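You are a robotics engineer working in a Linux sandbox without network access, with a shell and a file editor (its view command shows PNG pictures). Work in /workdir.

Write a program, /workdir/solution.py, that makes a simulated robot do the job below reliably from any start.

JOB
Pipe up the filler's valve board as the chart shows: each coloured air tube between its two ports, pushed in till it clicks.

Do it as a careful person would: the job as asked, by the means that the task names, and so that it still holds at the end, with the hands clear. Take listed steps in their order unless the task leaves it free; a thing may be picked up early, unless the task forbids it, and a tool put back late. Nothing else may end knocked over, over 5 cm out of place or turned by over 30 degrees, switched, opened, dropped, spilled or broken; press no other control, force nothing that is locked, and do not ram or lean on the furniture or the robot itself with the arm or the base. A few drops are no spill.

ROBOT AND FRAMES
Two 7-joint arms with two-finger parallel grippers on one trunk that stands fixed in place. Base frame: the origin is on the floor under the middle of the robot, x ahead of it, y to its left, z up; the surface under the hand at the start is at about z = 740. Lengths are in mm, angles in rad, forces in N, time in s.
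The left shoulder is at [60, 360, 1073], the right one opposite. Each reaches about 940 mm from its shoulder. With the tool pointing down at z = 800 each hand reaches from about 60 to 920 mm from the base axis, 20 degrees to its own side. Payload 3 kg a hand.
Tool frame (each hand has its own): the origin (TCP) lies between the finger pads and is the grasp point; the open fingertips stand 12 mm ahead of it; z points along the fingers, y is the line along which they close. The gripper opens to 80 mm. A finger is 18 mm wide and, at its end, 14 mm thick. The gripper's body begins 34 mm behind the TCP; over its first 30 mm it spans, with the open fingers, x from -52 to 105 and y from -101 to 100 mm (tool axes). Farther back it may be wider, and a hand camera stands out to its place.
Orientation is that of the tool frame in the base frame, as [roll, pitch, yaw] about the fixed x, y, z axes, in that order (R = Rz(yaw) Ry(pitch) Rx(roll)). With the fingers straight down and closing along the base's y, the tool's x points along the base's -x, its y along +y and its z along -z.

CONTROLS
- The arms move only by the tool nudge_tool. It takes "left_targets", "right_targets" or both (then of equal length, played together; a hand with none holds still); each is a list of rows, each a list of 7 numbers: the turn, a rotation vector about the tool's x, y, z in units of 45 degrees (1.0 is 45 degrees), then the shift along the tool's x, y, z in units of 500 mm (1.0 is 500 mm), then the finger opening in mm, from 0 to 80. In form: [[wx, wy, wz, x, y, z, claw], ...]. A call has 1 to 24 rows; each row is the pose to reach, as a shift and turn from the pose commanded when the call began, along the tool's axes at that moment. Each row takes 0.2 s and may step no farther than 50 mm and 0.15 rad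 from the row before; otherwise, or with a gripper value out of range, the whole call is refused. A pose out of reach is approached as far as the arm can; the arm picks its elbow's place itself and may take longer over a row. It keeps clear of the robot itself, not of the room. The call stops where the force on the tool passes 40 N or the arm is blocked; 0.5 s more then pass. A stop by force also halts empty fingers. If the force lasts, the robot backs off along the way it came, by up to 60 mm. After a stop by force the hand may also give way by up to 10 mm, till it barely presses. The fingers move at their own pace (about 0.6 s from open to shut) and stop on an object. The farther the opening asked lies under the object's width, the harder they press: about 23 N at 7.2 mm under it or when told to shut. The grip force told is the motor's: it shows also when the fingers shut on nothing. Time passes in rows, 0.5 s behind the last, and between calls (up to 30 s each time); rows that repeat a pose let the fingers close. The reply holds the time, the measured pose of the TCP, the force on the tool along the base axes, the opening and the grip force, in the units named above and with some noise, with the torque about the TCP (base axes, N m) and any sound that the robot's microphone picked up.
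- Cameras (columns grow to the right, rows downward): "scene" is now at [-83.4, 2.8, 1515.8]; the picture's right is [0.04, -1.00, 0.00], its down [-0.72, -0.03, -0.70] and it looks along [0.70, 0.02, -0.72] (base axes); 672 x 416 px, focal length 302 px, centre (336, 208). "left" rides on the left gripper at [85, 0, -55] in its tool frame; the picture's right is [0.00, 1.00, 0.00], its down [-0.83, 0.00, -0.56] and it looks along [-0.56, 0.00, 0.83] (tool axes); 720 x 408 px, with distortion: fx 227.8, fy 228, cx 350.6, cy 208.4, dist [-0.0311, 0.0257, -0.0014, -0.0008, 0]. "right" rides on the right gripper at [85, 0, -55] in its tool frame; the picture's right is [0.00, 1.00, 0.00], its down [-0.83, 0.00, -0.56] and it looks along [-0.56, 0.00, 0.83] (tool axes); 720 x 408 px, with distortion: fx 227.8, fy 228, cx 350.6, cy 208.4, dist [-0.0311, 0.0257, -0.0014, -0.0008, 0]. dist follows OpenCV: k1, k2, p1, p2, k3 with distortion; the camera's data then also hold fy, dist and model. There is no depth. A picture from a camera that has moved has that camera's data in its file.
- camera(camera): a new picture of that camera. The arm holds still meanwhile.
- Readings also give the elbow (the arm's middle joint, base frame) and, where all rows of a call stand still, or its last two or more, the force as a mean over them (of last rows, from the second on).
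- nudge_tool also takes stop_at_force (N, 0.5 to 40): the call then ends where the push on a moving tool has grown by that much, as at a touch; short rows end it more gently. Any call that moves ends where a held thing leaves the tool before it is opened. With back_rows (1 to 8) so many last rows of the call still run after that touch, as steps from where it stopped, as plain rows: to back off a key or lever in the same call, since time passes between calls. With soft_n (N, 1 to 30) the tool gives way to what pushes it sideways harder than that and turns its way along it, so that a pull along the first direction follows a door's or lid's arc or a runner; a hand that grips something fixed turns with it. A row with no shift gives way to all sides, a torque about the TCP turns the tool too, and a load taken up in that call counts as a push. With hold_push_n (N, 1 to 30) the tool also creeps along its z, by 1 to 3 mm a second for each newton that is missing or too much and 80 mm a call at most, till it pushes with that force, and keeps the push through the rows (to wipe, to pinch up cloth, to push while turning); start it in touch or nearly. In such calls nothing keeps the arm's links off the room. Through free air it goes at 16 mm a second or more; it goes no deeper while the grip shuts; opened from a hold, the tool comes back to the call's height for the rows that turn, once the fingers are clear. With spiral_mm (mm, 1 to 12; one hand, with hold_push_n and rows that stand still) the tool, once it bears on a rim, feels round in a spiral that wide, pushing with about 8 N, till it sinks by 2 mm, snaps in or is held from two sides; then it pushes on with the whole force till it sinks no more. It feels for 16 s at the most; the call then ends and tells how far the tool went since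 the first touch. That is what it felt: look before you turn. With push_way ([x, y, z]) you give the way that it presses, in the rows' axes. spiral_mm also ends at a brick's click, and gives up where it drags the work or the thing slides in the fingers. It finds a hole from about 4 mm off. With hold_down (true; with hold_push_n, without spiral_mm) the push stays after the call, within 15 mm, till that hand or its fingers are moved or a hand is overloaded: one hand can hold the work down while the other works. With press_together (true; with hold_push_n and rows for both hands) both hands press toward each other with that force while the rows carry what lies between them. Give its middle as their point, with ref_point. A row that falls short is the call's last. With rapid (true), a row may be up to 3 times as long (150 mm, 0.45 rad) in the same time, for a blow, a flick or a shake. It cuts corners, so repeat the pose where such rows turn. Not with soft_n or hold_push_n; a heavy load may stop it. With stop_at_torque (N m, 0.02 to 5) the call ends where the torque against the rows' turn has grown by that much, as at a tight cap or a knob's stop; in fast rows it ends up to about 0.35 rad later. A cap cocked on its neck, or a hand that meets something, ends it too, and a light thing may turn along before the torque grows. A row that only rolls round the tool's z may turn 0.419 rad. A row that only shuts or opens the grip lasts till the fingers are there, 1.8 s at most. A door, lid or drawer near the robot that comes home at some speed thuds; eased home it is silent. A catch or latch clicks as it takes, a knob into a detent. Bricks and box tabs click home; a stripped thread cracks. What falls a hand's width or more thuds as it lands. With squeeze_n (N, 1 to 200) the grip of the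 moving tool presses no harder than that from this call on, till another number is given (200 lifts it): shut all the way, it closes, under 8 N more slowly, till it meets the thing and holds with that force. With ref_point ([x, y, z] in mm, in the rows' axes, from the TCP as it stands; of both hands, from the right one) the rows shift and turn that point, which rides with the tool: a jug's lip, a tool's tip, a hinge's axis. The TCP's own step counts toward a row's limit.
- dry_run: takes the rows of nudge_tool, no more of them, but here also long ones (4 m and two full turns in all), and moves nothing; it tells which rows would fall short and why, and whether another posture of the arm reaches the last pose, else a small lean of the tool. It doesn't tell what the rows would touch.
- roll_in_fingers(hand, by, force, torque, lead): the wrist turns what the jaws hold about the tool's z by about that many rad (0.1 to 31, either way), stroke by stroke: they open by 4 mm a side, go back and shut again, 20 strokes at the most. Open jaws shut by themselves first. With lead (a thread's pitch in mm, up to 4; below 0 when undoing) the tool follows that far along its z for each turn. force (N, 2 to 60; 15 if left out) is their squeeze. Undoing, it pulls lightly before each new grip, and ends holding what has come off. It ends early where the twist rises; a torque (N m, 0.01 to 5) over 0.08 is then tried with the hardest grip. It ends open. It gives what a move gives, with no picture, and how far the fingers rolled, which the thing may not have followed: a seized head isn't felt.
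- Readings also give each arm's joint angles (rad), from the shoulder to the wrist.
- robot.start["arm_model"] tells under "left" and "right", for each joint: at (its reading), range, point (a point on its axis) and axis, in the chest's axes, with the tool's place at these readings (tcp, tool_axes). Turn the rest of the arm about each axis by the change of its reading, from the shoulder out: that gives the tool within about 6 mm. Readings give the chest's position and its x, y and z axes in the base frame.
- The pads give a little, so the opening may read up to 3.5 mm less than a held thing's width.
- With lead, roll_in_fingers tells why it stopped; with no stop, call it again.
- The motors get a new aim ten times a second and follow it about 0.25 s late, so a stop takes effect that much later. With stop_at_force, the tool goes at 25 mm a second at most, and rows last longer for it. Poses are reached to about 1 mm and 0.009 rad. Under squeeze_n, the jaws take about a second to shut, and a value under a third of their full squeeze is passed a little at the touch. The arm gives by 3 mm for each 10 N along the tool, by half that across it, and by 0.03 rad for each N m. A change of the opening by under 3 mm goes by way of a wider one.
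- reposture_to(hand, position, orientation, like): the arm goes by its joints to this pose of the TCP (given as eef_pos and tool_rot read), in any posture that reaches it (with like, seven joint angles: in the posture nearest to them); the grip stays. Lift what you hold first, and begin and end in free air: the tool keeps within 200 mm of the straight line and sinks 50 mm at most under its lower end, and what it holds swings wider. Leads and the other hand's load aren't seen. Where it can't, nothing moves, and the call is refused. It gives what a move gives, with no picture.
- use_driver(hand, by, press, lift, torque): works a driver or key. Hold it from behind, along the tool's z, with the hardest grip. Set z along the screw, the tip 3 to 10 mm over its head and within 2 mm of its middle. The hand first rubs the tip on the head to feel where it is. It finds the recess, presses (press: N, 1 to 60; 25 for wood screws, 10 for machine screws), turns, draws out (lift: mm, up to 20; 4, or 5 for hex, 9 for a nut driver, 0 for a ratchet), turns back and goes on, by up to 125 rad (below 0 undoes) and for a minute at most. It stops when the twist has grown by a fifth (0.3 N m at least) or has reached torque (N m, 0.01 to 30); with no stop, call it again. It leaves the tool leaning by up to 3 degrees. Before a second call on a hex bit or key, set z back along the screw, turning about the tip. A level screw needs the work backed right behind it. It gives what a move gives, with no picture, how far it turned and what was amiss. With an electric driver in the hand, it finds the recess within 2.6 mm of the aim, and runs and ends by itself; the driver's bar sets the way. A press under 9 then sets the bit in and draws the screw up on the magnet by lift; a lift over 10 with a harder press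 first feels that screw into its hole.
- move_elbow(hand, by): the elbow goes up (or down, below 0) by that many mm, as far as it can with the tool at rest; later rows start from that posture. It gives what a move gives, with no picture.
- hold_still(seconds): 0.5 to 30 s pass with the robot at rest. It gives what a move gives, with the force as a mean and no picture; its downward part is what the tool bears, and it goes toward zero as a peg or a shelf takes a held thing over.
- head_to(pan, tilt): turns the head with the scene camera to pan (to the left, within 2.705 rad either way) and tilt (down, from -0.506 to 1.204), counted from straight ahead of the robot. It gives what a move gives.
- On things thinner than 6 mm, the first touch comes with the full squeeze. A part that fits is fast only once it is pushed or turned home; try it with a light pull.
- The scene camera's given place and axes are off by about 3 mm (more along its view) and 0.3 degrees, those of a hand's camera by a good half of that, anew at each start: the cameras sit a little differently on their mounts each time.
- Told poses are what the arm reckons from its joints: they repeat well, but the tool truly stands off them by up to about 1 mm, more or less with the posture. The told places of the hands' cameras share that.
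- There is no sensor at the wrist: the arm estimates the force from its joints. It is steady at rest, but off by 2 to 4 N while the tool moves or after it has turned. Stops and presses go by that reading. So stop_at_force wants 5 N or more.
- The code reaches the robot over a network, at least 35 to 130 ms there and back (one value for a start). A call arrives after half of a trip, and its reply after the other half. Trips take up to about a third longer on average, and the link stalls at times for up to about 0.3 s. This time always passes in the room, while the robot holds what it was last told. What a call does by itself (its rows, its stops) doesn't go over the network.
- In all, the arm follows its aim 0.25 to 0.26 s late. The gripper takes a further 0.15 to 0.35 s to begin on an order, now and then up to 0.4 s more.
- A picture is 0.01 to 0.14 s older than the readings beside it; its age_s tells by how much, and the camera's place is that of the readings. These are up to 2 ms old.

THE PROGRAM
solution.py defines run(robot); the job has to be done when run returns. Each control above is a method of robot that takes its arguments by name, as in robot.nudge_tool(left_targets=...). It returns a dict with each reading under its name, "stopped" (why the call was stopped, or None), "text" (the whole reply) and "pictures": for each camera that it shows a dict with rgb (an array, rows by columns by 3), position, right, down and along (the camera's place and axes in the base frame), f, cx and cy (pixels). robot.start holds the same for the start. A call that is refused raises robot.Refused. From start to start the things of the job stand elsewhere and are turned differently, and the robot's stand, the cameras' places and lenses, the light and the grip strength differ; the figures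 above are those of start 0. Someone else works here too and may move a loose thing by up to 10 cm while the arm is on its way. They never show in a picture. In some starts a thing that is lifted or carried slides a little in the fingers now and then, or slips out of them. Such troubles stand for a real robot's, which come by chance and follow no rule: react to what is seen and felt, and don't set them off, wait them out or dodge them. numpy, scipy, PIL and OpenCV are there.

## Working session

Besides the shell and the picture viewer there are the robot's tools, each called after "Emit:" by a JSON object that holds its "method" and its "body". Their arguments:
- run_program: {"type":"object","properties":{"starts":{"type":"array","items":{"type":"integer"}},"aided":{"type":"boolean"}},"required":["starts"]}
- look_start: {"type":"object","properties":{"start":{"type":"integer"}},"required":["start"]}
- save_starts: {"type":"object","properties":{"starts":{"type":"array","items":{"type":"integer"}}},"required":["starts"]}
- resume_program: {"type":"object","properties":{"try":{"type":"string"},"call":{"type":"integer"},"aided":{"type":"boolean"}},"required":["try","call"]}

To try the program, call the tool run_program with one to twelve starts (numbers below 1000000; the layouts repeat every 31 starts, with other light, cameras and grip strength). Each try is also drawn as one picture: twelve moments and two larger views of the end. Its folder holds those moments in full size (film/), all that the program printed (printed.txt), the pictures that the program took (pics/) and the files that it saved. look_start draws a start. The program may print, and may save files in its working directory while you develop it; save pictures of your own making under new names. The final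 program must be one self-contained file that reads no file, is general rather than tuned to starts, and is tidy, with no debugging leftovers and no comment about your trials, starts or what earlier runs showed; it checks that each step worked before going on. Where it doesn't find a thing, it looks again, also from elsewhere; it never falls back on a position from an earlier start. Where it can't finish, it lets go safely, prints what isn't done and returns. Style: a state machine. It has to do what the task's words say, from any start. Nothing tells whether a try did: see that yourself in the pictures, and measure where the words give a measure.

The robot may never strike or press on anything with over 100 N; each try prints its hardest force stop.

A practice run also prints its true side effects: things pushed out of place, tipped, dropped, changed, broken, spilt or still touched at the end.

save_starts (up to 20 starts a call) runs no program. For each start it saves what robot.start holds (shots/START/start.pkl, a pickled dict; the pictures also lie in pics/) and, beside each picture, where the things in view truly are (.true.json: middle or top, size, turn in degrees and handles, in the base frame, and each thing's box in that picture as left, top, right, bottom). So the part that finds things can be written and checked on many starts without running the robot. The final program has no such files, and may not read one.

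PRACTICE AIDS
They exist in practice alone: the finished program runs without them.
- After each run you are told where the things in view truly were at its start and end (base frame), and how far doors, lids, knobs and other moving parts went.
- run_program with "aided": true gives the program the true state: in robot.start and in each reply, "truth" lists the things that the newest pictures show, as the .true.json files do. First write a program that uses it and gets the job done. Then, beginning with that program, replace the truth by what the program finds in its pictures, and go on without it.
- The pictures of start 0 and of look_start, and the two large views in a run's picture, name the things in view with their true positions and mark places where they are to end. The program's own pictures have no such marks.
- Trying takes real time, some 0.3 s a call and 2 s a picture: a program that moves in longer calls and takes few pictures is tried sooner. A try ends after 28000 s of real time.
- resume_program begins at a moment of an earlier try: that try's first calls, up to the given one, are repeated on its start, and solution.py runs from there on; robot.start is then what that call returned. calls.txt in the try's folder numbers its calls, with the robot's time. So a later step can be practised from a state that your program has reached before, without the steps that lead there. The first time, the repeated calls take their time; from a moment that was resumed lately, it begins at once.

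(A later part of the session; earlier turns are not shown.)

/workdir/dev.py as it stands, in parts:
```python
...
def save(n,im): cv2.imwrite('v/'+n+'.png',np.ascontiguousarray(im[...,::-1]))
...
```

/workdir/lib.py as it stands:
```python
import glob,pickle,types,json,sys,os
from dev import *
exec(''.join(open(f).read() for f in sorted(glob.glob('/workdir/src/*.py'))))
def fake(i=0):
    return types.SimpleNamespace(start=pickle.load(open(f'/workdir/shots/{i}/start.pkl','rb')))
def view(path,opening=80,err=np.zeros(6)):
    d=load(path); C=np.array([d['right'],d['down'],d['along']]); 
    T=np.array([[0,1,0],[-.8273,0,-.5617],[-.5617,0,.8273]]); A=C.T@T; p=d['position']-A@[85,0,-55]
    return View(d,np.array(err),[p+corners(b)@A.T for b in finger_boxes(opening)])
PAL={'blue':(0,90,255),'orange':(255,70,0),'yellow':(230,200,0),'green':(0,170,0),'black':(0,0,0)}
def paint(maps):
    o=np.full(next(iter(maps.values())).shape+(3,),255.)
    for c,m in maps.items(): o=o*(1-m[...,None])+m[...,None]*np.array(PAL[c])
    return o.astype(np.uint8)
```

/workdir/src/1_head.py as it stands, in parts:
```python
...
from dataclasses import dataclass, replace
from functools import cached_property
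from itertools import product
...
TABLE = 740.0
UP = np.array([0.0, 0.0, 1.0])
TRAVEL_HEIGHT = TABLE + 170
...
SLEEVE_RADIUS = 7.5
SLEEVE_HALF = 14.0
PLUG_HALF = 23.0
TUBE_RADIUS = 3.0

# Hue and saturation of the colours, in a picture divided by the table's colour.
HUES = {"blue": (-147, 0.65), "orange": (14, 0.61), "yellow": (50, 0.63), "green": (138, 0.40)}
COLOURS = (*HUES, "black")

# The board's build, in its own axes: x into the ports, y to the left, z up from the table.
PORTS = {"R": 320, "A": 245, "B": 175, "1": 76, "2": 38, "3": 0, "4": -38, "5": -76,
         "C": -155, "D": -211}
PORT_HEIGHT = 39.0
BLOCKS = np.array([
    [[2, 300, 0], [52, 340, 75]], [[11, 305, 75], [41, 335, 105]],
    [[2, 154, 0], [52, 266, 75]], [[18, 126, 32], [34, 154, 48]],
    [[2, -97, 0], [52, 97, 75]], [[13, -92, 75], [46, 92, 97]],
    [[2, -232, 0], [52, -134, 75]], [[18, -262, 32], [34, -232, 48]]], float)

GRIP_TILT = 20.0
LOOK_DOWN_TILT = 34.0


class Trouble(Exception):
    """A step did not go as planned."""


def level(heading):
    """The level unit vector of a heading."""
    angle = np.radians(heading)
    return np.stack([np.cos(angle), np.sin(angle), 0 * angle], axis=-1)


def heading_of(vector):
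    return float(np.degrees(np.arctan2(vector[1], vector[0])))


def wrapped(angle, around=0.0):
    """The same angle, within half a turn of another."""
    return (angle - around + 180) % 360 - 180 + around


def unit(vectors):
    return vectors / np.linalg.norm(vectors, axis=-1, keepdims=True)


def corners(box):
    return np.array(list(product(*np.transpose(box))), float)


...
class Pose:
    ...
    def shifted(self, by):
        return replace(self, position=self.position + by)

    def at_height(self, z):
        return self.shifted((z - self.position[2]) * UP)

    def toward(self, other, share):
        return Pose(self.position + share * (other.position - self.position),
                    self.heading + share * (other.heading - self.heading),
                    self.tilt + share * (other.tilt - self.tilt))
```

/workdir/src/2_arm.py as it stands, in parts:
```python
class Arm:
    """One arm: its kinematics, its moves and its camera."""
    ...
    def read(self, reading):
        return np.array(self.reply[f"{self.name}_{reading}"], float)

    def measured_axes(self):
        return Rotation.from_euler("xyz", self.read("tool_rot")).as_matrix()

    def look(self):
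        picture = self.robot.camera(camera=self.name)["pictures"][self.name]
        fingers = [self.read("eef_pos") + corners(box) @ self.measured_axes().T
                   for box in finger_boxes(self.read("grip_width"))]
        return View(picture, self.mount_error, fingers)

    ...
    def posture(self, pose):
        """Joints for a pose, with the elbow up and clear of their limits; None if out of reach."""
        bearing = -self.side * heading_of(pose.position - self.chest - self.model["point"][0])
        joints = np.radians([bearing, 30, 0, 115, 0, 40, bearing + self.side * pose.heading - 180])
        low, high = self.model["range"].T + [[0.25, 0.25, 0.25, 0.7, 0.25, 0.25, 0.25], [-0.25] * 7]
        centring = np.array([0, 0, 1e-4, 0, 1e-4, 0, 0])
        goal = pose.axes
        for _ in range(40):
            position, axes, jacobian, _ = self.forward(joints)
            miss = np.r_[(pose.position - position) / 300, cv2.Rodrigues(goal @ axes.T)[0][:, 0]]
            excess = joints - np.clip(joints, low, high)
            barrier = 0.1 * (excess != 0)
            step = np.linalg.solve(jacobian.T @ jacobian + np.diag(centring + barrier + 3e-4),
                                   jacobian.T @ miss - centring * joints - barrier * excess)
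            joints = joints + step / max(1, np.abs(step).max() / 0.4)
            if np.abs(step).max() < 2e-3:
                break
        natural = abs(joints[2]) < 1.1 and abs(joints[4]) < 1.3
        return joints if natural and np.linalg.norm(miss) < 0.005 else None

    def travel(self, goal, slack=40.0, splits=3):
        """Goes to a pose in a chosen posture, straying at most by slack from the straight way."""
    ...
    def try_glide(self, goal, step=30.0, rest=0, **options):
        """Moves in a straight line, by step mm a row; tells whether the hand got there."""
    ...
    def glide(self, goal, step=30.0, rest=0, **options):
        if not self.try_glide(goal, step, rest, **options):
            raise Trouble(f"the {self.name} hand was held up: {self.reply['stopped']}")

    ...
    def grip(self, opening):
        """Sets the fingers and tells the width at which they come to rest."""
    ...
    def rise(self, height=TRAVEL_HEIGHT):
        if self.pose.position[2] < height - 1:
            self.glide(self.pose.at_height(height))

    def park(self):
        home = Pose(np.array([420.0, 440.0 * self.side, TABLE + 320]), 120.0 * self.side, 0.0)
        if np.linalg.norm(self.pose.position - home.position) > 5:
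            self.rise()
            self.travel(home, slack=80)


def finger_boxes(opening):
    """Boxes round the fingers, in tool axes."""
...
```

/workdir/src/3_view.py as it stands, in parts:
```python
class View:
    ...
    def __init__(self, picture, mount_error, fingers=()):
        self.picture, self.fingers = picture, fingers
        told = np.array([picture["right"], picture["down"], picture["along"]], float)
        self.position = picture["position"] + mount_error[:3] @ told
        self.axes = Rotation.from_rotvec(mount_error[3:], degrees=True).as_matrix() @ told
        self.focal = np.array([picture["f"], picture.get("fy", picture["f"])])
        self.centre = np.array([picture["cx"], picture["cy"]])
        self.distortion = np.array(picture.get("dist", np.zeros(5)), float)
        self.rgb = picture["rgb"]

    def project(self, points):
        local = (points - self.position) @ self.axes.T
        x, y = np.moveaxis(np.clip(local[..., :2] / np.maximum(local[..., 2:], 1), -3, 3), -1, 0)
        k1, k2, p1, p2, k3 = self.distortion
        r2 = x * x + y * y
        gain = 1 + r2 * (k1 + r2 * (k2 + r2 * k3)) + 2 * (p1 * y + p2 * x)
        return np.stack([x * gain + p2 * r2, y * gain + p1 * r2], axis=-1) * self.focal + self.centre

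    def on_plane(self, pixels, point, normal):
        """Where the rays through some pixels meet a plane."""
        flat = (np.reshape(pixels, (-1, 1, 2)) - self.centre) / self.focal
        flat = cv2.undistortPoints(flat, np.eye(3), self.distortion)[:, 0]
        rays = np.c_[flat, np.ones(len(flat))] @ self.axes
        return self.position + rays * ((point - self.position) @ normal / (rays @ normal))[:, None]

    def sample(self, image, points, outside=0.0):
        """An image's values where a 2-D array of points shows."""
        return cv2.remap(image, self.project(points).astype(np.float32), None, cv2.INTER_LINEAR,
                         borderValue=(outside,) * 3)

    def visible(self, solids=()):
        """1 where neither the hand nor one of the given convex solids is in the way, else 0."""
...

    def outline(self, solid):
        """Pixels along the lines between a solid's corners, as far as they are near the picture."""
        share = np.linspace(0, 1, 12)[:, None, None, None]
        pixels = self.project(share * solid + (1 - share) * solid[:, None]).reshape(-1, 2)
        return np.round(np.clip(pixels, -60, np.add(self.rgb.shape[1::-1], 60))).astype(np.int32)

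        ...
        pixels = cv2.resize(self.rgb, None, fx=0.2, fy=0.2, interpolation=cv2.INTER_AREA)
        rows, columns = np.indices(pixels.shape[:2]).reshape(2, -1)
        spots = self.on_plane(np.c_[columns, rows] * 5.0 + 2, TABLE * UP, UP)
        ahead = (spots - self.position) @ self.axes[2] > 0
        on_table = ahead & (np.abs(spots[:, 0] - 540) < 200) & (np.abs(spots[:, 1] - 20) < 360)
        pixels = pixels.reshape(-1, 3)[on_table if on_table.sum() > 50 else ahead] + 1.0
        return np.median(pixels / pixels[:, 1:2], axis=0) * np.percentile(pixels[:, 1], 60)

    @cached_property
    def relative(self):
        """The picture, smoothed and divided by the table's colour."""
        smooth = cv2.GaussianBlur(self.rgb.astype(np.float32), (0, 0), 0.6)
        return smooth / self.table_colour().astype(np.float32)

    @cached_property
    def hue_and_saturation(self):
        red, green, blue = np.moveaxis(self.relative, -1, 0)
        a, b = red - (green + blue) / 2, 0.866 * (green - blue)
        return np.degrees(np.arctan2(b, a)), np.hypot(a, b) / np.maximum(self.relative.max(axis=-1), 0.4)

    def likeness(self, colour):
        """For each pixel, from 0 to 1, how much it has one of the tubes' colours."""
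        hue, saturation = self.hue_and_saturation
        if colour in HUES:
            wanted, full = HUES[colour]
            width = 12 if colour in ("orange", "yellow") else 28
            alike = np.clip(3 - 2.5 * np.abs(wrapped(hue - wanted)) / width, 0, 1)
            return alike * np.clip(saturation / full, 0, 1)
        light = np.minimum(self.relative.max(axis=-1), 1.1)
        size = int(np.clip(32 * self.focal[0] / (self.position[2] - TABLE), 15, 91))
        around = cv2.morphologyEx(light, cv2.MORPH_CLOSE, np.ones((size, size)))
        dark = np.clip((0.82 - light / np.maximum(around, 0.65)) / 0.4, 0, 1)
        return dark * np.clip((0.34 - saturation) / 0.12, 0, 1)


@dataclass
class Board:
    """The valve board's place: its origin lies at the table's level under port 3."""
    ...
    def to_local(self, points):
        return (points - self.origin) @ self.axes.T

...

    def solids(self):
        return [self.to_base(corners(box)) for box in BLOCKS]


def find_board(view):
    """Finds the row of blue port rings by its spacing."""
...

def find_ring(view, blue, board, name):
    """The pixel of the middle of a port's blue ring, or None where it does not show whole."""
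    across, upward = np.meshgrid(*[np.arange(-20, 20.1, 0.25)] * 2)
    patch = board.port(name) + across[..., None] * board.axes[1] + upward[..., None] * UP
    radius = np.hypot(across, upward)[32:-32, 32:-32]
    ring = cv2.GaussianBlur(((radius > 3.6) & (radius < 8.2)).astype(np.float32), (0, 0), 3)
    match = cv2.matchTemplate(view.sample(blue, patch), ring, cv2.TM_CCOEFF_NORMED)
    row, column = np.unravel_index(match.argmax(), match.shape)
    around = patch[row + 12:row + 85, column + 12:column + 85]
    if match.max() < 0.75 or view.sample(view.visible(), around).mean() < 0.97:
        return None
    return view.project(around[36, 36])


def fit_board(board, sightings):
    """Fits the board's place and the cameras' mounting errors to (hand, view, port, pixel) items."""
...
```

View /workdir/v/a.png

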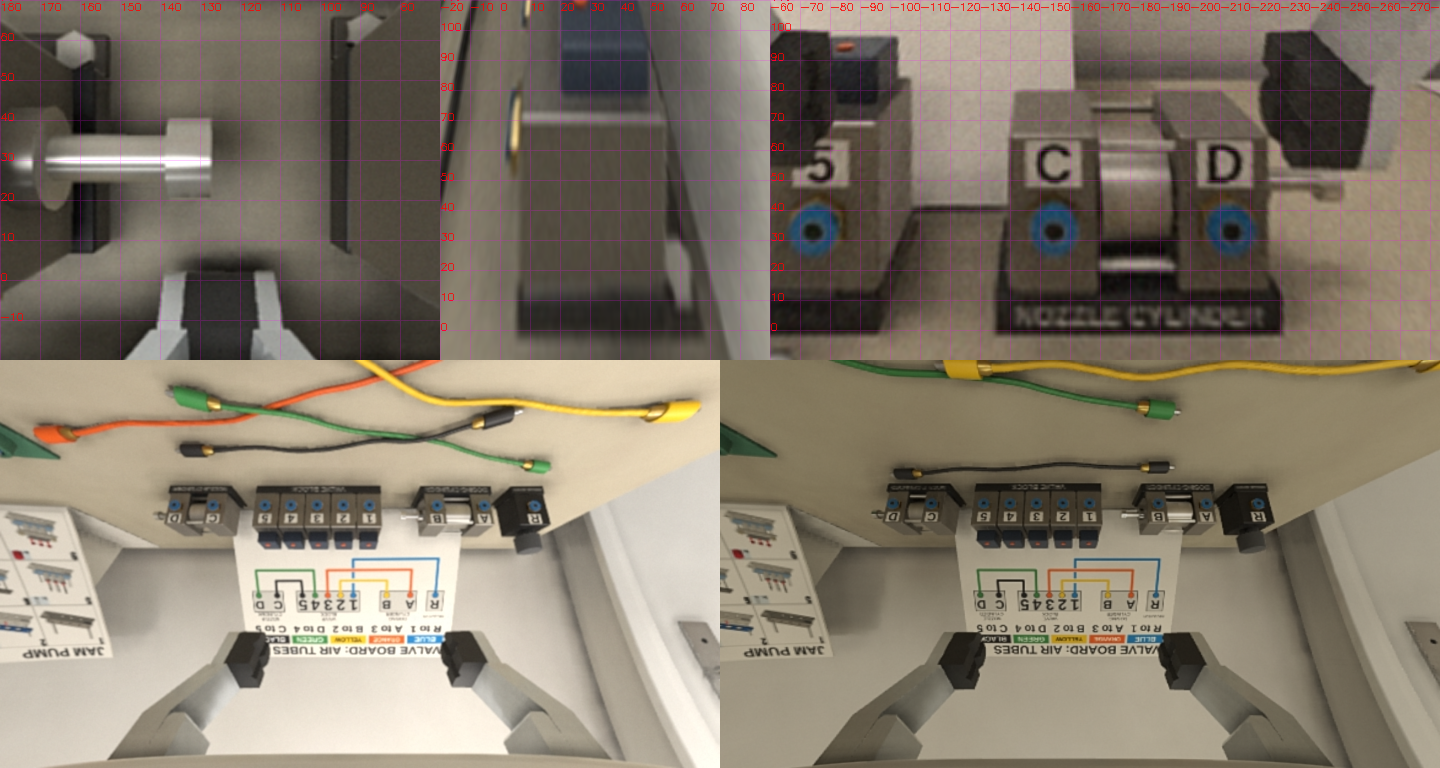

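```bash
cd /workdir; python3 - <<'EOF'
import re
s=open('src/1_head.py').read()
a=s.index('# The board\'s build'); b=s.index('class Trouble')
s=s[:a]+'''# The board's build, in its own axes: x into the ports, y to the left, z up from the table.
PORTS = {"R": 320, "A": 245, "B": 175, "1": 76, "2": 38, "3": 0, "4": -38, "5": -76,
         "C": -153, "D": -209}
PORT_HEIGHT = 39.0
BLOCKS = np.array([
    [[4, 299, 0], [62, 341, 72]], [[11, 305, 72], [41, 335, 105]],
    [[4, 155, 0], [62, 265, 72]], [[21, 128, 30], [39, 155, 48]],
    [[4, -99, 0], [66, 99, 72]], [[16, -91, 72], [48, 91, 94]],
    [[4, -228, 0], [62, -134, 66]], [[19, -252, 30], [37, -228, 48]],
    *[[[-1, y - 11, 28], [4, y + 11, 50]] for y in PORTS.values()]])
CHART_FOOT = 66

GRIP_TILT = 20.0
GRIP_BEHIND, GRIP_ABOVE = 3.0, 8.0


'''+s[b:]
s=s.replace('TUBE_RADIUS = 3.0\n','TUBE_RADIUS = 3.0\nTUBE_LENGTHS = {"blue": 460, "orange": 460, "yellow": 380, "green": 400, "black": 340}\n')
s=s.replace('''@dataclass
class Pose:''','''def disc(radius):
    return cv2.getStructuringElement(cv2.MORPH_ELLIPSE, (2 * radius + 1,) * 2)


@dataclass
class Pose:''')
open('src/1_head.py','w').write(s)

s=open('src/2_arm.py').read()
s=s.replace("abs(joints[2]) < 1.1 and abs(joints[4]) < 1.3","abs(joints[2]) < 1.4 and abs(joints[4]) < 1.4")
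s+='''@lru_cache
def hand_points(opening):
    """Points all over the fingers, the gripper's body and its camera, in tool axes."""
    body = np.array([[[-13, -86, -45], [13, 86, -34]], [[-20, -103, -66], [20, 103, -45]],
                     [[-32, -103, -80], [32, 103, -66]], [[-52, -17, -83], [-27, 17, -44]],
                     [[32, -8, -80], [72, 8, -64]], [[72, -12, -85], [88, 12, -52]],
                     [[86, -12, -85], [110, 12, -46]]])
    parts = [(box, 4) for box in finger_boxes(opening)] + [(box, 11) for box in body]
    return np.array([point for box, pitch in parts for point in product(
        *[np.linspace(low, high, int((high - low) / pitch) + 2) for low, high in box.T])])


def grip_pose(centre, heading):
    """The hand's pose for holding a level plug."""
    return Pose(centre - GRIP_BEHIND * level(heading) + GRIP_ABOVE * UP, heading, GRIP_TILT)


def fingertip_pose(spot, heading, tilt, clearance):
    """The hand's pose with the fingertips' rear edge just over a spot on the table."""
    pose = Pose(np.array([spot[0], spot[1], TABLE + clearance]), heading, tilt)
    return pose.shifted(-pose.axes @ [-9, 0, 12])


'''
open('src/2_arm.py','w').write(s)

s=open('src/3_view.py').read()
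s=s.replace('''        self.rgb = picture["rgb"]
''','''        self.rgb = picture["rgb"]
        self.likeness = lru_cache(self.rate_colour)
''').replace("def likeness(self, colour)","def rate_colour(self, colour)")
s=s.replace('''        return dark * np.clip((0.34 - saturation) / 0.12, 0, 1)
''','''        red, _, blue = np.moveaxis(cv2.GaussianBlur(self.relative, (0, 0), 0.7), -1, 0)
        unlike_shadow = np.clip((blue - red) / np.maximum(light, 0.3) / 0.09 + (0.3 - light) / 0.3, 0, 1)
        return dark * unlike_shadow * np.clip((0.36 - saturation) / 0.1, 0, 1)
''')
s=s.replace('''    def solids(self):
        return [self.to_base(corners(box)) for box in BLOCKS]
''','''    def seat(self, name):
        """The place of a plug that is home in a port."""
        return self.port(name) - SLEEVE_HALF * self.axes[0]
''')
s+='''def read_chart(view, board):
    """Reads which two ports each colour joins, from the order of the lines that leave the ports."""
    _, saturation = view.hue_and_saturation
    light = view.relative.max(axis=-1)
    paper = cv2.morphologyEx(view.relative, cv2.MORPH_CLOSE, np.ones((1, 13)))
    hue, saturation = hue_and_saturation(view.relative / np.maximum(paper, 0.05))
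    ink = ((view.relative / np.maximum(paper, 0.05)).min(axis=-1) < 0.68) & (paper.min(axis=-1) > 0.8)
    votes = Counter()
    for row in range(len(ink)):
        runs, count = ndimage.label(ink[row])
        if count < len(PORTS):
            continue
        middles = np.ravel(ndimage.center_of_mass(ink[row], runs, range(1, count + 1)))
        spots = board.to_local(view.on_plane(np.c_[middles, np.full(count, row)],
                                             board.to_base([CHART_FOOT + 40, 0, 0]), board.axes[0]))
        lines = []
        for (_, y, z), column in sorted(zip(spots.tolist(), np.round(middles).astype(int)),
                                        key=lambda line: -line[0][1]):
            if PORTS["D"] < y < PORTS["R"] and z > 0:
                nearest = min(HUES, key=lambda name: abs(wrapped(hue[row, column] - HUES[name][0])))
                lines.append(nearest if saturation[row, column] > 0.17 else "black")
        if sorted(lines) == sorted(2 * COLOURS):
            votes[tuple(lines)] += 1
    for lines, count in votes.most_common(1):
        if count >= 4 and count > 0.7 * sum(votes.values()):
            return {colour: [port for port, line in zip(PORTS, lines) if line == colour]
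                    for colour in COLOURS}
    return None


@dataclass
class Plug:
    colour: str
    centre: np.ndarray
    heading: float
    pitch: float = 0.0
    score: float = 0.0


@lru_cache
def sleeve_outline():
    """Points just inside and just outside a sleeve's outline, with their weights."""
    points = []
    for margin, inside, sign in product((0.7, 2.0), (1, -1), (1, -1)):
        shrink = inside * margin
        points += [(along, sign * (SLEEVE_RADIUS - shrink), 0, inside * 0.6 / 28)
                   for along in np.linspace(-12, 12, 7)]
        points += [(sign * (SLEEVE_HALF - shrink), SLEEVE_RADIUS * np.sin(angle),
                    sign * SLEEVE_RADIUS * np.cos(angle), inside * 0.4 / 16)
                   for angle in (-0.8, -0.45, 0.45, 0.8)]
    return np.array(points)[:, :3], np.array(points)[:, 3]


def sleeve_scores(view, colour, centres, axes):
    """How well sleeves at these places, lying along these axes, match the picture (at best 1)."""
    rays = unit(centres - view.position)
    sideways = unit(np.cross(axes, rays))
    bulge = np.cross(axes, sideways) * np.where(np.sum(axes * rays, axis=1) > 0, 1, -1)[:, None]
    points, weights = sleeve_outline()
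    outlines = centres[:, None] + points @ np.stack([axes, sideways, bulge], axis=1)
    return view.sample(view.likeness(colour), outlines) @ weights


def fit_plug(view, guess, spans, stiffness=0.01):
    """Fits a plug to the picture. Spans: the search along it, across it, up, in heading, in pitch."""
    frame = np.array([level(guess.heading), level(guess.heading + 90), UP])
    steps = np.array(list(product(*[np.linspace(-1, 1, 7) if span else [0] for span in spans])))
    best = np.zeros(5)
    for scale in (1, 0.5, 0.25, 0.1):
        shares = best + scale * steps
        changes = shares * spans
        centres = guess.centre + changes[:, :3] @ frame
        headings, pitches = guess.heading + changes[:, 3], guess.pitch + changes[:, 4]
        axes = unit(level(headings) + np.tan(np.radians(pitches))[:, None] * UP)
        scores = sleeve_scores(view, guess.colour, centres, axes)
        i = np.argmax(scores - stiffness * np.sum(shares ** 2, axis=1))
        best = shares[i]
    return Plug(guess.colour, centres[i], headings[i], pitches[i], scores[i])


def tail_evidence(view, plug):
    """How plainly a brass ferrule, and how plainly a tube, show behind a plug."""
    back = -level(plug.heading)
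    ferrule = plug.centre + np.outer([17, 19, 21], back)
    fan = -level(plug.heading + np.arange(-50, 51, 5.0))
    tube = plug.centre + PLUG_HALF * back - UP + np.array([8, 14, 20])[:, None, None] * fan
    return np.array([np.sort(view.sample(view.likeness("yellow"), ferrule[None])[0])[1:].mean(),
                     view.sample(view.likeness(plug.colour), tube).mean(axis=0).max()])


def lying_plug(view, colour, spot):
    """The plug that lies on the table at about this spot, or None."""
    headings = np.arange(0, 180, 10.0)
    scores = sleeve_scores(view, colour, np.tile(spot, (len(headings), 1)), level(headings))
    plug = fit_plug(view, Plug(colour, spot, headings[scores.argmax()]), (7, 3, 0, 18, 0))
    turned = replace(plug, heading=plug.heading - 180)
    forward, backward = tail_evidence(view, plug), tail_evidence(view, turned)
    if backward.sum() > forward.sum():
        plug, forward, backward = turned, backward, forward
    plain = plug.score > 0.4 and forward[0] > 0.25 and forward.sum() - backward.sum() > 0.2
    return plug if plain else None


'''
s=s.replace('''    _, saturation = view.hue_and_saturation
    light = view.relative.max(axis=-1)
    paper = cv2.morphologyEx(view.relative, cv2.MORPH_CLOSE, np.ones((1, 13)))
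    hue, saturation = hue_and_saturation(view.relative / np.maximum(paper, 0.05))
    ink = ((view.relative / np.maximum(paper, 0.05)).min(axis=-1) < 0.68) & (paper.min(axis=-1) > 0.8)
''','''    paper = cv2.morphologyEx(view.relative, cv2.MORPH_CLOSE, np.ones((1, 13)))
    printed = view.relative / np.maximum(paper, 0.05)
    hue, saturation = hue_and_saturation(printed)
    ink = (printed.min(axis=-1) < 0.68) & (paper.min(axis=-1) > 0.8)
''')
s=s.replace('''    @cached_property
    def hue_and_saturation(self):
        red, green, blue = np.moveaxis(self.relative, -1, 0)
        a, b = red - (green + blue) / 2, 0.866 * (green - blue)
        return np.degrees(np.arctan2(b, a)), np.hypot(a, b) / np.maximum(self.relative.max(axis=-1), 0.4)
''','''    @cached_property
    def tones(self):
        return hue_and_saturation(self.relative)
''').replace("= self.hue_and_saturation","= self.tones")
s='''def hue_and_saturation(image):
    red, green, blue = np.moveaxis(image, -1, 0)
    a, b = red - (green + blue) / 2, 0.866 * (green - blue)
    return np.degrees(np.arctan2(b, a)), np.hypot(a, b) / np.maximum(image.max(axis=-1), 0.4)


'''+s
open('src/3_view.py','w').write(s)
EOF
sed -i 's/^from functools import cached_property/from functools import cached_property, lru_cache/' src/1_head.py
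cat > src/4_survey.py <<'EOF'
class Survey:
    """A map of the table before the board, one cell to the mm, made from several views."""

    CORNER = np.array([-540, -460])
    SHAPE = (660, 1040)
    CLUTTER_HEIGHT = 150

    def __init__(self, board, chart, views):
        self.board, self.views = board, views
        cells = np.moveaxis(np.indices(self.SHAPE), 0, -1)
        self.x, self.y = np.moveaxis(cells + self.CORNER, -1, 0)
        self.in_ports = self.find_in_ports(chart)
        self.solids = [*BLOCKS, *[np.array([[-40, PORTS[port] - 9, 30], [0, PORTS[port] + 9, 48]])
                                  for port in self.in_ports]]
        self.source, layers = self.stitch(self.to_base(cells, 5.0))
        self.bare = (self.source >= 0) & (layers.pop("unlike table") < 0.5)
        self.right_edge, self.left_edge = self.free_strip()
        inside = (self.y > self.right_edge + 3) & (self.y < self.left_edge - 3) & (self.x < 45)
        self.masks = {colour: without_specks((layer > 0.45) & inside) for colour, layer in layers.items()}
        self.thick = {colour: cv2.morphologyEx(mask, cv2.MORPH_OPEN, disc(5))
                      for colour, mask in self.masks.items()}
        self.plugs = {colour: self.find_lying(colour) for colour in COLOURS}

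    def to_base(self, cells, height):
        flat = np.asarray(cells) + self.CORNER
        return self.board.to_base(np.concatenate([flat, np.full_like(flat[..., :1], height, float)], -1))

    def lookup(self, layer, points):
        cells = np.round(self.board.to_local(points)[..., :2] - self.CORNER).astype(int)
        cells = np.clip(cells, 0, np.subtract(self.SHAPE, 1))
        return layer[cells[..., 0], cells[..., 1]]

    def find_in_ports(self, chart):
        found = {}
        for colour, ports in chart.items():
            for port in ports:
                seat = self.board.seat(port)
                around = (seat + corners([[-16, -9, 0], [16, 9, 0]]) @ self.board.axes)[None]
                clear = [view for view in self.views if view.sample(view.beside_hand, around).min() > 0.5]
                view = min(clear or self.views, key=lambda view: np.linalg.norm(view.position - seat))
                plug = fit_plug(view, Plug(colour, seat, self.board.heading), (5, 2, 0, 0, 0))
                if plug.score > 0.25 and tail_evidence(view, plug)[0] > 0.25:
                    found[port] = plug
        return found

    def stitch(self, points):
        """For each cell, the nearest view that shows it, and what that view shows there."""
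        solids = [self.board.to_base(corners(box)) for box in self.solids]
        nearest, source = np.full(self.SHAPE, np.inf), np.full(self.SHAPE, -1)
        layers = {name: np.zeros(self.SHAPE, np.float32) for name in (*COLOURS, "unlike table")}
        for index, view in enumerate(self.views):
            pixels = view.project(points).astype(np.float32)
            distance = np.linalg.norm(points - view.position, axis=-1)
            coarseness = distance ** 3 / (view.position[2] - TABLE) ** 2
            shown = cv2.remap(view.visible(solids), pixels, None, cv2.INTER_LINEAR) > 0.9
            better = shown & (coarseness < nearest)
            nearest[better], source[better] = coarseness[better], index
            images = {colour: view.likeness(colour) for colour in COLOURS}
            images["unlike table"] = np.float32((view.tones[1] > 0.14) | (view.relative[..., 1] < 0.45))
            for name, image in images.items():
                layers[name][better] = cv2.remap(image, pixels, None, cv2.INTER_LINEAR)[better]
        return source, layers

    def free_strip(self):
        """How far to the right and to the left the table is free of other things."""
        other = np.uint8((self.source >= 0) & ~self.bare & (self.x > -420) & (self.x < 0))
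        other = cv2.morphologyEx(other, cv2.MORPH_OPEN, np.ones((20, 5)))
        taken = self.y[0, other.sum(axis=0) > 130]
        return (max(taken[taken < PORTS["D"] - 60], default=self.y.min()),
                min(taken[taken > PORTS["R"] + 60], default=self.y.max()))

    def find_lying(self, colour):
        _, _, stats, middles = cv2.connectedComponentsWithStats(self.thick[colour])
        plugs = []
        for area, middle in zip(stats[1:, 4], middles[1:]):
            spot = self.to_base(middle[::-1], SLEEVE_RADIUS)
            plug = lying_plug(self.views[self.lookup(self.source, spot)], colour, spot) if area > 120 else None
            if plug and all(np.linalg.norm(plug.centre - other.centre) > 12 for other in plugs):
                plugs.append(plug)
        return sorted(plugs, key=lambda plug: -plug.score)[:2 - len(self.ends_in(colour))]

    def ends_in(self, colour):
        return [port for port, plug in self.in_ports.items() if plug.colour == colour]

    def tube_points(self, colour):
        """Points along a tube's thin part, about 10 mm apart, each with the tube's heading there."""
        thin = self.masks[colour] & ~cv2.dilate(self.thick[colour], disc(12))
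        cells = np.argwhere(without_specks(thin))
        _, firsts = np.unique(cells // 10, axis=0, return_index=True)
        points = []
        for cell in cells[firsts]:
            near = cells[np.linalg.norm(cells - cell, axis=1) < 13]
            if len(near) > 70:
                sizes, ways = np.linalg.eigh(np.cov(near.T))
                point = self.to_base(near.mean(axis=0), TUBE_RADIUS)
                if sizes[1] > 5 * sizes[0] and all(np.linalg.norm(point - p) > 6 for p, _ in points):
                    points.append((point, heading_of(ways[:, 1]) + self.board.heading))
        return points

    def reach_from_board(self, colour):
        """How far the farthest part of a tube lies from the board."""
        depths = -self.x[self.masks[colour] > 0]
        return np.percentile(depths, 90) if len(depths) else np.inf

    @cached_property
    def fixed_heights(self):
        """The height of all that the hand must not touch, with a margin."""
        heights = np.float32(np.maximum(self.x - CHART_FOOT, 0) * 4)
        heights[(self.y < self.right_edge) | (self.y > self.left_edge)] = self.CLUTTER_HEIGHT
        for low, high in self.solids:
            (x0, y0), (x1, y1) = low[:2] - self.CORNER, high[:2] - self.CORNER + 1
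            heights[x0:x1, y0:y1] = np.maximum(heights[x0:x1, y0:y1], high[2] + 3)
        return cv2.dilate(heights, disc(3))

    @cached_property
    def heights(self):
        """The same, with the tubes and their plugs."""
        heights = self.fixed_heights
        for colour in COLOURS:
            tube = 20 if len(self.ends_in(colour)) == 2 else 2 * TUBE_RADIUS - 1
            heights = np.maximum(heights, np.maximum(self.masks[colour] * tube,
                                                     self.thick[colour] * 2 * SLEEVE_RADIUS))
        return heights

    @cached_property
    def fitted_tubes(self):
        """Where the tubes lie that have both ends in."""
        masks = [self.masks[colour] for colour in COLOURS if len(self.ends_in(colour)) == 2]
        return sum(masks, np.zeros(self.SHAPE, np.uint8))

    def has_room(self, pose, opening, heights=None):
        """Whether the hand can come straight down to a pose."""
        points = pose.position + hand_points(opening) @ pose.axes.T
        below = self.lookup(self.heights if heights is None else heights, points)
        return not np.any((below > 0) & (below > points[:, 2] - TABLE))

    def clearance(self, colour):
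        """For each cell, the distance to the nearest thing other than this tube."""
        free = (self.fixed_heights == 0) & (self.x > -480)
        for other in COLOURS:
            if other != colour:
                free &= self.masks[other] == 0
        return cv2.distanceTransform(np.uint8(free), cv2.DIST_L2, 3)


def without_specks(mask):
    """A mask with its pinholes shut and without its short pieces."""
    mask = cv2.morphologyEx(np.uint8(mask), cv2.MORPH_CLOSE, disc(1))
    _, labels, stats, _ = cv2.connectedComponentsWithStats(mask)
    keep = (np.hypot(stats[:, 2], stats[:, 3]) > 24) & (stats[:, 4] > 90)
    keep[0] = False
    return np.uint8(keep[labels])


EOF
python3 - <<'EOF'
s=open('/workdir/src/3_view.py').read()
s=s.replace('''    def outline(self, solid):''','''    @cached_property
    def beside_hand(self):
        return self.visible()

    def outline(self, solid):''').replace("view.sample(view.visible(), around)","view.sample(view.beside_hand, around)")
open('/workdir/src/3_view.py','w').write(s)
EOF
cat > src/5_job.py <<'EOF'
@dataclass
class Move:
    """What a hand is to do next with a tube: where it comes down, and where it goes from there."""
    arm: Arm
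    colour: str
    pose: Pose
    opening: float
    port: str = None
    goal: Pose = None


class Planner:
    """Chooses the next move from a survey."""

    def __init__(self, arms, chart, survey, tried):
        self.arms, self.chart, self.survey, self.tried = arms, chart, survey, tried
        self.board = survey.board

    def repeats(self, pose):
        """How often a hand came down about here before."""
        return sum(np.linalg.norm(pose.position - spot) < 15 for spot in self.tried)

    def stretch(self, arm, position):
        return np.linalg.norm((position - arm.chest - arm.model["point"][0])[:2])

    def reaches(self, arm, pose):
        """Whether an arm can work at a pose, with its wrist clear of the things beside the strip."""
        joints = arm.posture(pose)
        if joints is None or arm.posture(pose.at_height(TRAVEL_HEIGHT)) is None:
            return False
        _, y, z = self.board.to_local(arm.forward(joints)[3])
        return z > 175 or y > self.survey.right_edge + 110

    def windings(self, arm, heading):
        """The ways in which an arm's wrist might be wound to a heading."""
        middle = 105 * arm.side
        nearest = wrapped(heading, middle)
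        return [h for h in (nearest, nearest - 360, nearest + 360) if abs(h - middle) < 195]

    def seat_pose(self, port):
        return grip_pose(self.board.seat(port), self.board.heading)

    def closing_arm(self, colour, port):
        """The arm that bends a tube into a plain bow when its last end goes into this port."""
        return self.arms[self.chart[colour].index(port)]

    def other_port(self, colour, port):
        return next(other for other in self.chart[colour] if other != port)

    def grip_opening(self, pose):
        return next((width for width in (32, 27, 23, 38) if self.survey.has_room(pose, width)), None)

    def regrip(self, port):
        """Takes hold of a plug that sits in its port."""
        plug = self.survey.in_ports[port]
        short = np.clip((self.board.seat(port) - plug.centre) @ self.board.axes[0], 1, 7)
        pose = self.seat_pose(port).shifted(-short * self.board.axes[0])
        arm = min(self.arms, key=lambda arm: self.stretch(arm, pose.position))
        return Move(arm, plug.colour, pose, 24, port)

    def pick(self, colour):
        """Takes a lying plug to a port."""
        ends_in, options = self.survey.ends_in(colour), []
        for plug, port, arm in product(self.survey.plugs[colour], self.chart[colour], self.arms):
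            other = self.other_port(colour, port)
            visits = [(arm, self.seat_pose(port))]
            if not ends_in:
                headings = self.windings(arm, plug.heading)
                visits.append((self.closing_arm(colour, other), self.seat_pose(other)))
            elif ends_in == [other] and arm is self.closing_arm(colour, port):
                chord = wrapped(heading_of(plug.centre - self.board.port(other)), 180 * arm.side)
                headings = [wrapped(plug.heading, chord)]
            else:
                continue
            for heading in headings:
                pose = grip_pose(plug.centre, heading)
                opening = self.grip_opening(pose)
                if opening and all(self.reaches(*visit) for visit in [*visits, (arm, pose)]):
                    cost = (max(self.stretch(hand, at.position) for hand, at in visits)
                            + 0.5 * abs(heading - 105 * arm.side) + 5 * abs(opening - 32)
                            + 200 * self.repeats(pose))
                    if self.repeats(pose) < 2:
                        options.append((cost, Move(arm, colour, pose, opening, port)))
        return min(options, key=lambda option: option[0], default=(0, None))[1]

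    def landing(self, colour, port, shares=(0.92, 0.8)):
        """A free spot for the loose plug of a tube whose other end is in this port."""
        side = self.closing_arm(colour, self.other_port(colour, port)).side
        clearance, options = self.survey.clearance(colour), []
        for share, angle in product(shares, np.arange(-35, 56, 2.5)):
            way = level(self.board.heading + 180 - side * angle)
            spot = self.board.seat(port) + share * TUBE_LENGTHS[colour] * way
            room = self.survey.lookup(clearance, spot + np.outer([-15, 0, 15], way)).min()
            x, y, _ = self.board.to_local(spot)
            beside = min(y - self.survey.right_edge, self.survey.left_edge - y)
            score = (min(room, 60) - 0.2 * abs(angle - 15) + 80 * share
                     - max(0, 130 - beside) - max(0, -400 - x))
            options.append((score, np.array([*spot[:2], TABLE + SLEEVE_RADIUS])))
        return max(options, key=lambda option: option[0])[1]

    def free_spot(self, colour):
        """A roomy spot in the middle of the table."""
        survey = self.survey
        score = np.minimum(survey.clearance(colour), 80) - 0.2 * np.hypot(survey.x + 320, survey.y - 30)
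        return survey.to_base(np.unravel_index(score.argmax(), score.shape), SLEEVE_RADIUS)

    def shift(self, colour):
        """Pinches a tube, near a plug if it can, and lays it down in the open."""
        ends_in, plugs = self.survey.ends_in(colour), self.survey.plugs[colour]
        spot = self.landing(colour, ends_in[0], (0.85, 0.75, 0.65)) if ends_in else self.free_spot(colour)
        options = []
        for point, heading in self.survey.tube_points(colour):
            plug = min(plugs, key=lambda plug: np.linalg.norm(plug.centre - point), default=None)
            to_plug = np.linalg.norm(plug.centre - point) if plug else 200
            anchor = self.board.seat(ends_in[0]) if ends_in else point
            place = spot - unit(spot - anchor) * (to_plug if ends_in else 0)
            if ends_in and np.linalg.norm(point - anchor) < 150:
                continue
            for arm, turn in product(self.arms, (0, 180)):
                pose = Pose(point, self.windings(arm, heading + turn)[0], 0.0).at_height(TABLE + 12)
                cost = (abs(to_plug - 50) + 0.3 * abs(pose.heading - 105 * arm.side)
                        + 0.3 * self.stretch(arm, point) + 150 * self.repeats(pose))
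                goal = replace(pose, position=place).at_height(TABLE + 15)
                options.append((cost, Move(arm, colour, pose, 20, goal=goal)))
        for _, move in sorted(options, key=lambda option: option[0]):
            if (self.survey.has_room(move.pose, move.opening) and self.reaches(move.arm, move.pose)
                    and self.reaches(move.arm, move.goal)):
                return move
        return None

    def rake(self, colour):
        """Sets the shut fingers behind a tube and draws it away from the board."""
        options = []
        for point, along in self.survey.tube_points(colour):
            to_plug = min((np.linalg.norm(plug.centre - point) for plug in self.survey.plugs[colour]),
                          default=80)
            x, y, _ = self.board.to_local(point)
            for turn, behind, tilt in product((0, 30, -30, 70, -70), (14, 9, 22, 34), (25, 38)):
                heading = self.board.heading + turn
                pose = fingertip_pose(point + behind * level(heading), heading, tilt, 1.0)
                askew = abs(wrapped(2 * (along - heading - 90))) / 2
                if askew < 45 and to_plug > 45:
                    cost = (0.5 * abs(to_plug - 80) + abs(turn) + 2 * abs(behind - 14) + tilt
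                            + 0.5 * askew + 100 * self.repeats(pose))
                    options.append((cost, pose, behind, np.clip(190 + x, 70, 190)))
        for _, pose, behind, wanted in sorted(options, key=lambda option: option[0]):
            if self.survey.has_room(pose, 0):
                goal = self.rake_end(pose, behind + wanted)
                if np.linalg.norm(goal.position - pose.position) > behind + 55:
                    for arm in sorted(self.arms, key=lambda arm: self.stretch(arm, pose.position)):
                        if self.reaches(arm, pose) and self.reaches(arm, goal):
                            return Move(arm, colour, pose, 0, goal=goal)
        return None

    def rake_end(self, start, wanted):
        """Where a stroke ends: short of the board, the strip's edges and the fitted tubes."""
        edge, back = start.position + start.axes @ [-9, 0, 12], -level(start.heading)
        sweep = np.array([a * back + b * start.axes[:, 1] for a in range(0, 24, 2) for b in (-16, 0, 16)])
        end = start
        for length in np.arange(10, wanted + 1, 10):
            spot = edge + length * back
            pose = fingertip_pose(spot, start.heading, max(start.tilt - length / 10, 15), 1.0)
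            if (self.survey.lookup(self.survey.fitted_tubes, spot + sweep).any()
                    or not self.survey.has_room(pose, 0, self.survey.fixed_heights)
                    or self.board.to_local(spot)[0] < -420):
                break
            end = pose
        return end


class Job:
    """The state machine. Each state is a method that returns the next one, or None at the end."""

    MOST_MOVES = 60

    def __init__(self, robot):
        self.robot = robot
        self.arms = [Arm(robot, "left"), Arm(robot, "right")]
        self.arm = self.arms[0]
        self.board = self.chart = self.survey = self.planner = self.move = None
        self.clicked = set()
        self.tried = []
        self.vain_looks = 0
        self.troubles = 0

    def run(self):
        state = self.locate_board
        while state:
            try:
                state = state()
            except (Trouble, self.robot.Refused) as trouble:
                print(f"{state.__name__}: {trouble}")
                self.troubles += 1
                state = self.recover
        self.report()

    def use(self, arm):
        """Makes this the working arm and gets the other one out of its way."""
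        for other in self.arms:
            if other is not arm:
                self.arm = other
                other.park()
        self.arm = arm
        return arm

    def locate_board(self):
        for index, x, y in ((0, 590, 0), (1, 590, -80), (0, 520, 150), (1, 500, -200), (0, 650, 60)):
            arm = self.use(self.arms[index])
            arm.rise()
            arm.travel(Pose(np.array([x, y, TABLE + 200]), 180.0 * arm.side, -12.0))
            self.board = find_board(arm.look())
            if self.board:
                return self.measure_ports
        print("The valve board was not found.")
        return self.finish

    def measure_ports(self):
        """Looks at the ports from near by, with each camera upright and upside down."""
        sightings = []
        for arm, (outer, inner) in zip(self.arms, ((230, 70), (-150, -20))):
            self.use(arm)
            shift = 12 * self.troubles
            for x, z, heading, tilt, lanes in ((-80, 110, 180, -15, (outer, inner)),
                                               (-115, 90, 0, 27, (inner, outer))):
                poses = [self.board.pose(x - shift, y, z + shift, heading * arm.side, tilt) for y in lanes]
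                poses = [pose for pose in poses if arm.posture(pose) is not None]
                arm.rise()
                for pose in poses[:1]:
                    arm.travel(replace(pose.at_height(TRAVEL_HEIGHT), tilt=tilt / 2))
                for pose in poses:
                    arm.travel(pose, slack=20)
                    view = arm.look()
                    near = [name for name, y in PORTS.items()
                            if abs(y - self.board.to_local(pose.position)[1]) < 150]
                    rings = [(name, find_ring(view, self.board, name)) for name in near]
                    sightings += [(arm.name, view, *ring) for ring in rings if ring[1] is not None]
        if min(sum(sighting[0] == arm.name for sighting in sightings) for arm in self.arms) < 5:
            raise Trouble("too few ports showed")
        self.board, errors = fit_board(self.board, sightings)
        for arm in self.arms:
            arm.mount_error = errors[arm.name]
        return self.study_chart

    def study_chart(self):
        for index, x, y, z in ((1, -110, 40, 200), (0, -90, 80, 180), (1, -160, 20, 230), (0, -130, 60, 250)):
            arm = self.use(self.arms[index])
            arm.rise()
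            arm.travel(self.board.pose(x, y, z, 180 * arm.side, -35))
            self.chart = read_chart(arm.look(), self.board)
            if self.chart:
                return self.survey_table
        print("The chart could not be read.")
        return self.finish

    def survey_table(self):
        """Looks the table over with both hands; after a look in vain, from other places."""
        dx, dy, dz = ((0, 0, 0), (35, -45, -20), (-25, 40, 20))[self.vain_looks % 3]
        views = []
        for arm in sorted(self.arms, key=lambda arm: arm is not self.arm):
            rows = (-98, -340) if not views else (-340, -98)
            self.arm = arm
            arm.rise()
            if arm.opening < 80:
                arm.grip(80)
            for x in rows:
                arm.travel(self.board.pose(x + dx, 50 + (170 + dy) * arm.side, 200 + dz, 180 * arm.side, 12))
                views.append(arm.look())
        self.survey = Survey(self.board, self.chart, views)
        self.clicked &= set(self.survey.in_ports)
        return self.choose

    def choose(self):
        """Finishes a begun tube first, then takes the tubes from the board outward."""
        survey = self.survey
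        if len(self.clicked) == len(PORTS) or len(self.tried) >= self.MOST_MOVES:
            return self.finish
        self.planner = Planner(self.arms, self.chart, survey, self.tried)
        for state, self.move in self.possible_moves():
            if self.move:
                self.tried.append(self.move.pose.position)
                self.vain_looks = 0
                self.use(self.move.arm)
                return state
        self.vain_looks += 1
        return self.survey_table if self.vain_looks < 4 else self.finish

    def possible_moves(self):
        survey, planner = self.survey, self.planner
        for port in survey.in_ports:
            if port not in self.clicked and planner.repeats(planner.regrip(port).pose) < 3:
                yield self.regrip, planner.regrip(port)
        waiting = [colour for colour in COLOURS if len(survey.ends_in(colour)) < 2]
        waiting.sort(key=lambda colour: (-len(survey.ends_in(colour)), survey.reach_from_board(colour)))
        for colour in waiting:
            yield self.pick_up, planner.pick(colour)
            if survey.reach_from_board(colour) < 130:
                yield self.rake, planner.rake(colour)
            yield self.shift, planner.shift(colour)
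            yield self.rake, planner.rake(colour)

    def hover(self, pose, height):
        """Brings the working hand over a pose."""
        arm = self.arm
        arm.rise()
        arm.travel(pose.at_height(TRAVEL_HEIGHT))
        arm.travel(pose.shifted(height * UP), slack=5)

    def come_down(self, pose):
        """Lowers the hand onto a pose, feeling its way over the last part."""
        arm = self.arm
        arm.glide(pose.at_height(arm.pose.position[2]))
        arm.glide(pose.shifted(25 * UP), step=20)
        arm.try_glide(pose, step=5, rest=1, stop_at_force=9)
        if np.linalg.norm(arm.read("eef_pos") - pose.position) > 3:
            raise Trouble("something is under the hand")

    def rake(self):
        arm, move = self.arm, self.move
        arm.grip(0)
        self.hover(move.pose, 70)
        self.come_down(move.pose)
        arm.try_glide(move.goal, step=8, stop_at_force=10)
        arm.glide(arm.pose.shifted(8 * level(arm.pose.heading) + 4 * UP))
        return self.survey_table

    def shift(self):
        arm, move = self.arm, self.move
        arm.grip(move.opening)
        self.hover(move.pose, 70)
        self.come_down(move.pose)
        if arm.grip(0) < 1.5:
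            raise Trouble(f"the fingers missed the {move.colour} tube")
        arm.glide(move.pose.shifted(60 * UP), step=15)
        arm.glide(move.goal.shifted(60 * UP), step=15, stop_at_force=10)
        return self.put_down

    def pick_up(self):
        """Looks at the plug from just above, takes it and checks the grip."""
        arm, move = self.arm, self.move
        pose = move.pose
        self.hover(pose, 70)
        view = arm.look()
        survey = Survey(self.board, self.chart, [*self.survey.views, view])
        poses = [grip_pose(plug.centre, wrapped(plug.heading, pose.heading))
                 for plug in survey.plugs[move.colour]]
        pose = min(poses, key=lambda near: np.linalg.norm(near.position - pose.position), default=None)
        if (pose is None or np.linalg.norm(pose.position - move.pose.position) > 15
                or abs(pose.heading - move.pose.heading) > 25):
            raise Trouble(f"the {move.colour} plug is not where it was")
        opening = Planner(self.arms, self.chart, survey, self.tried).grip_opening(pose)
        if opening is None:
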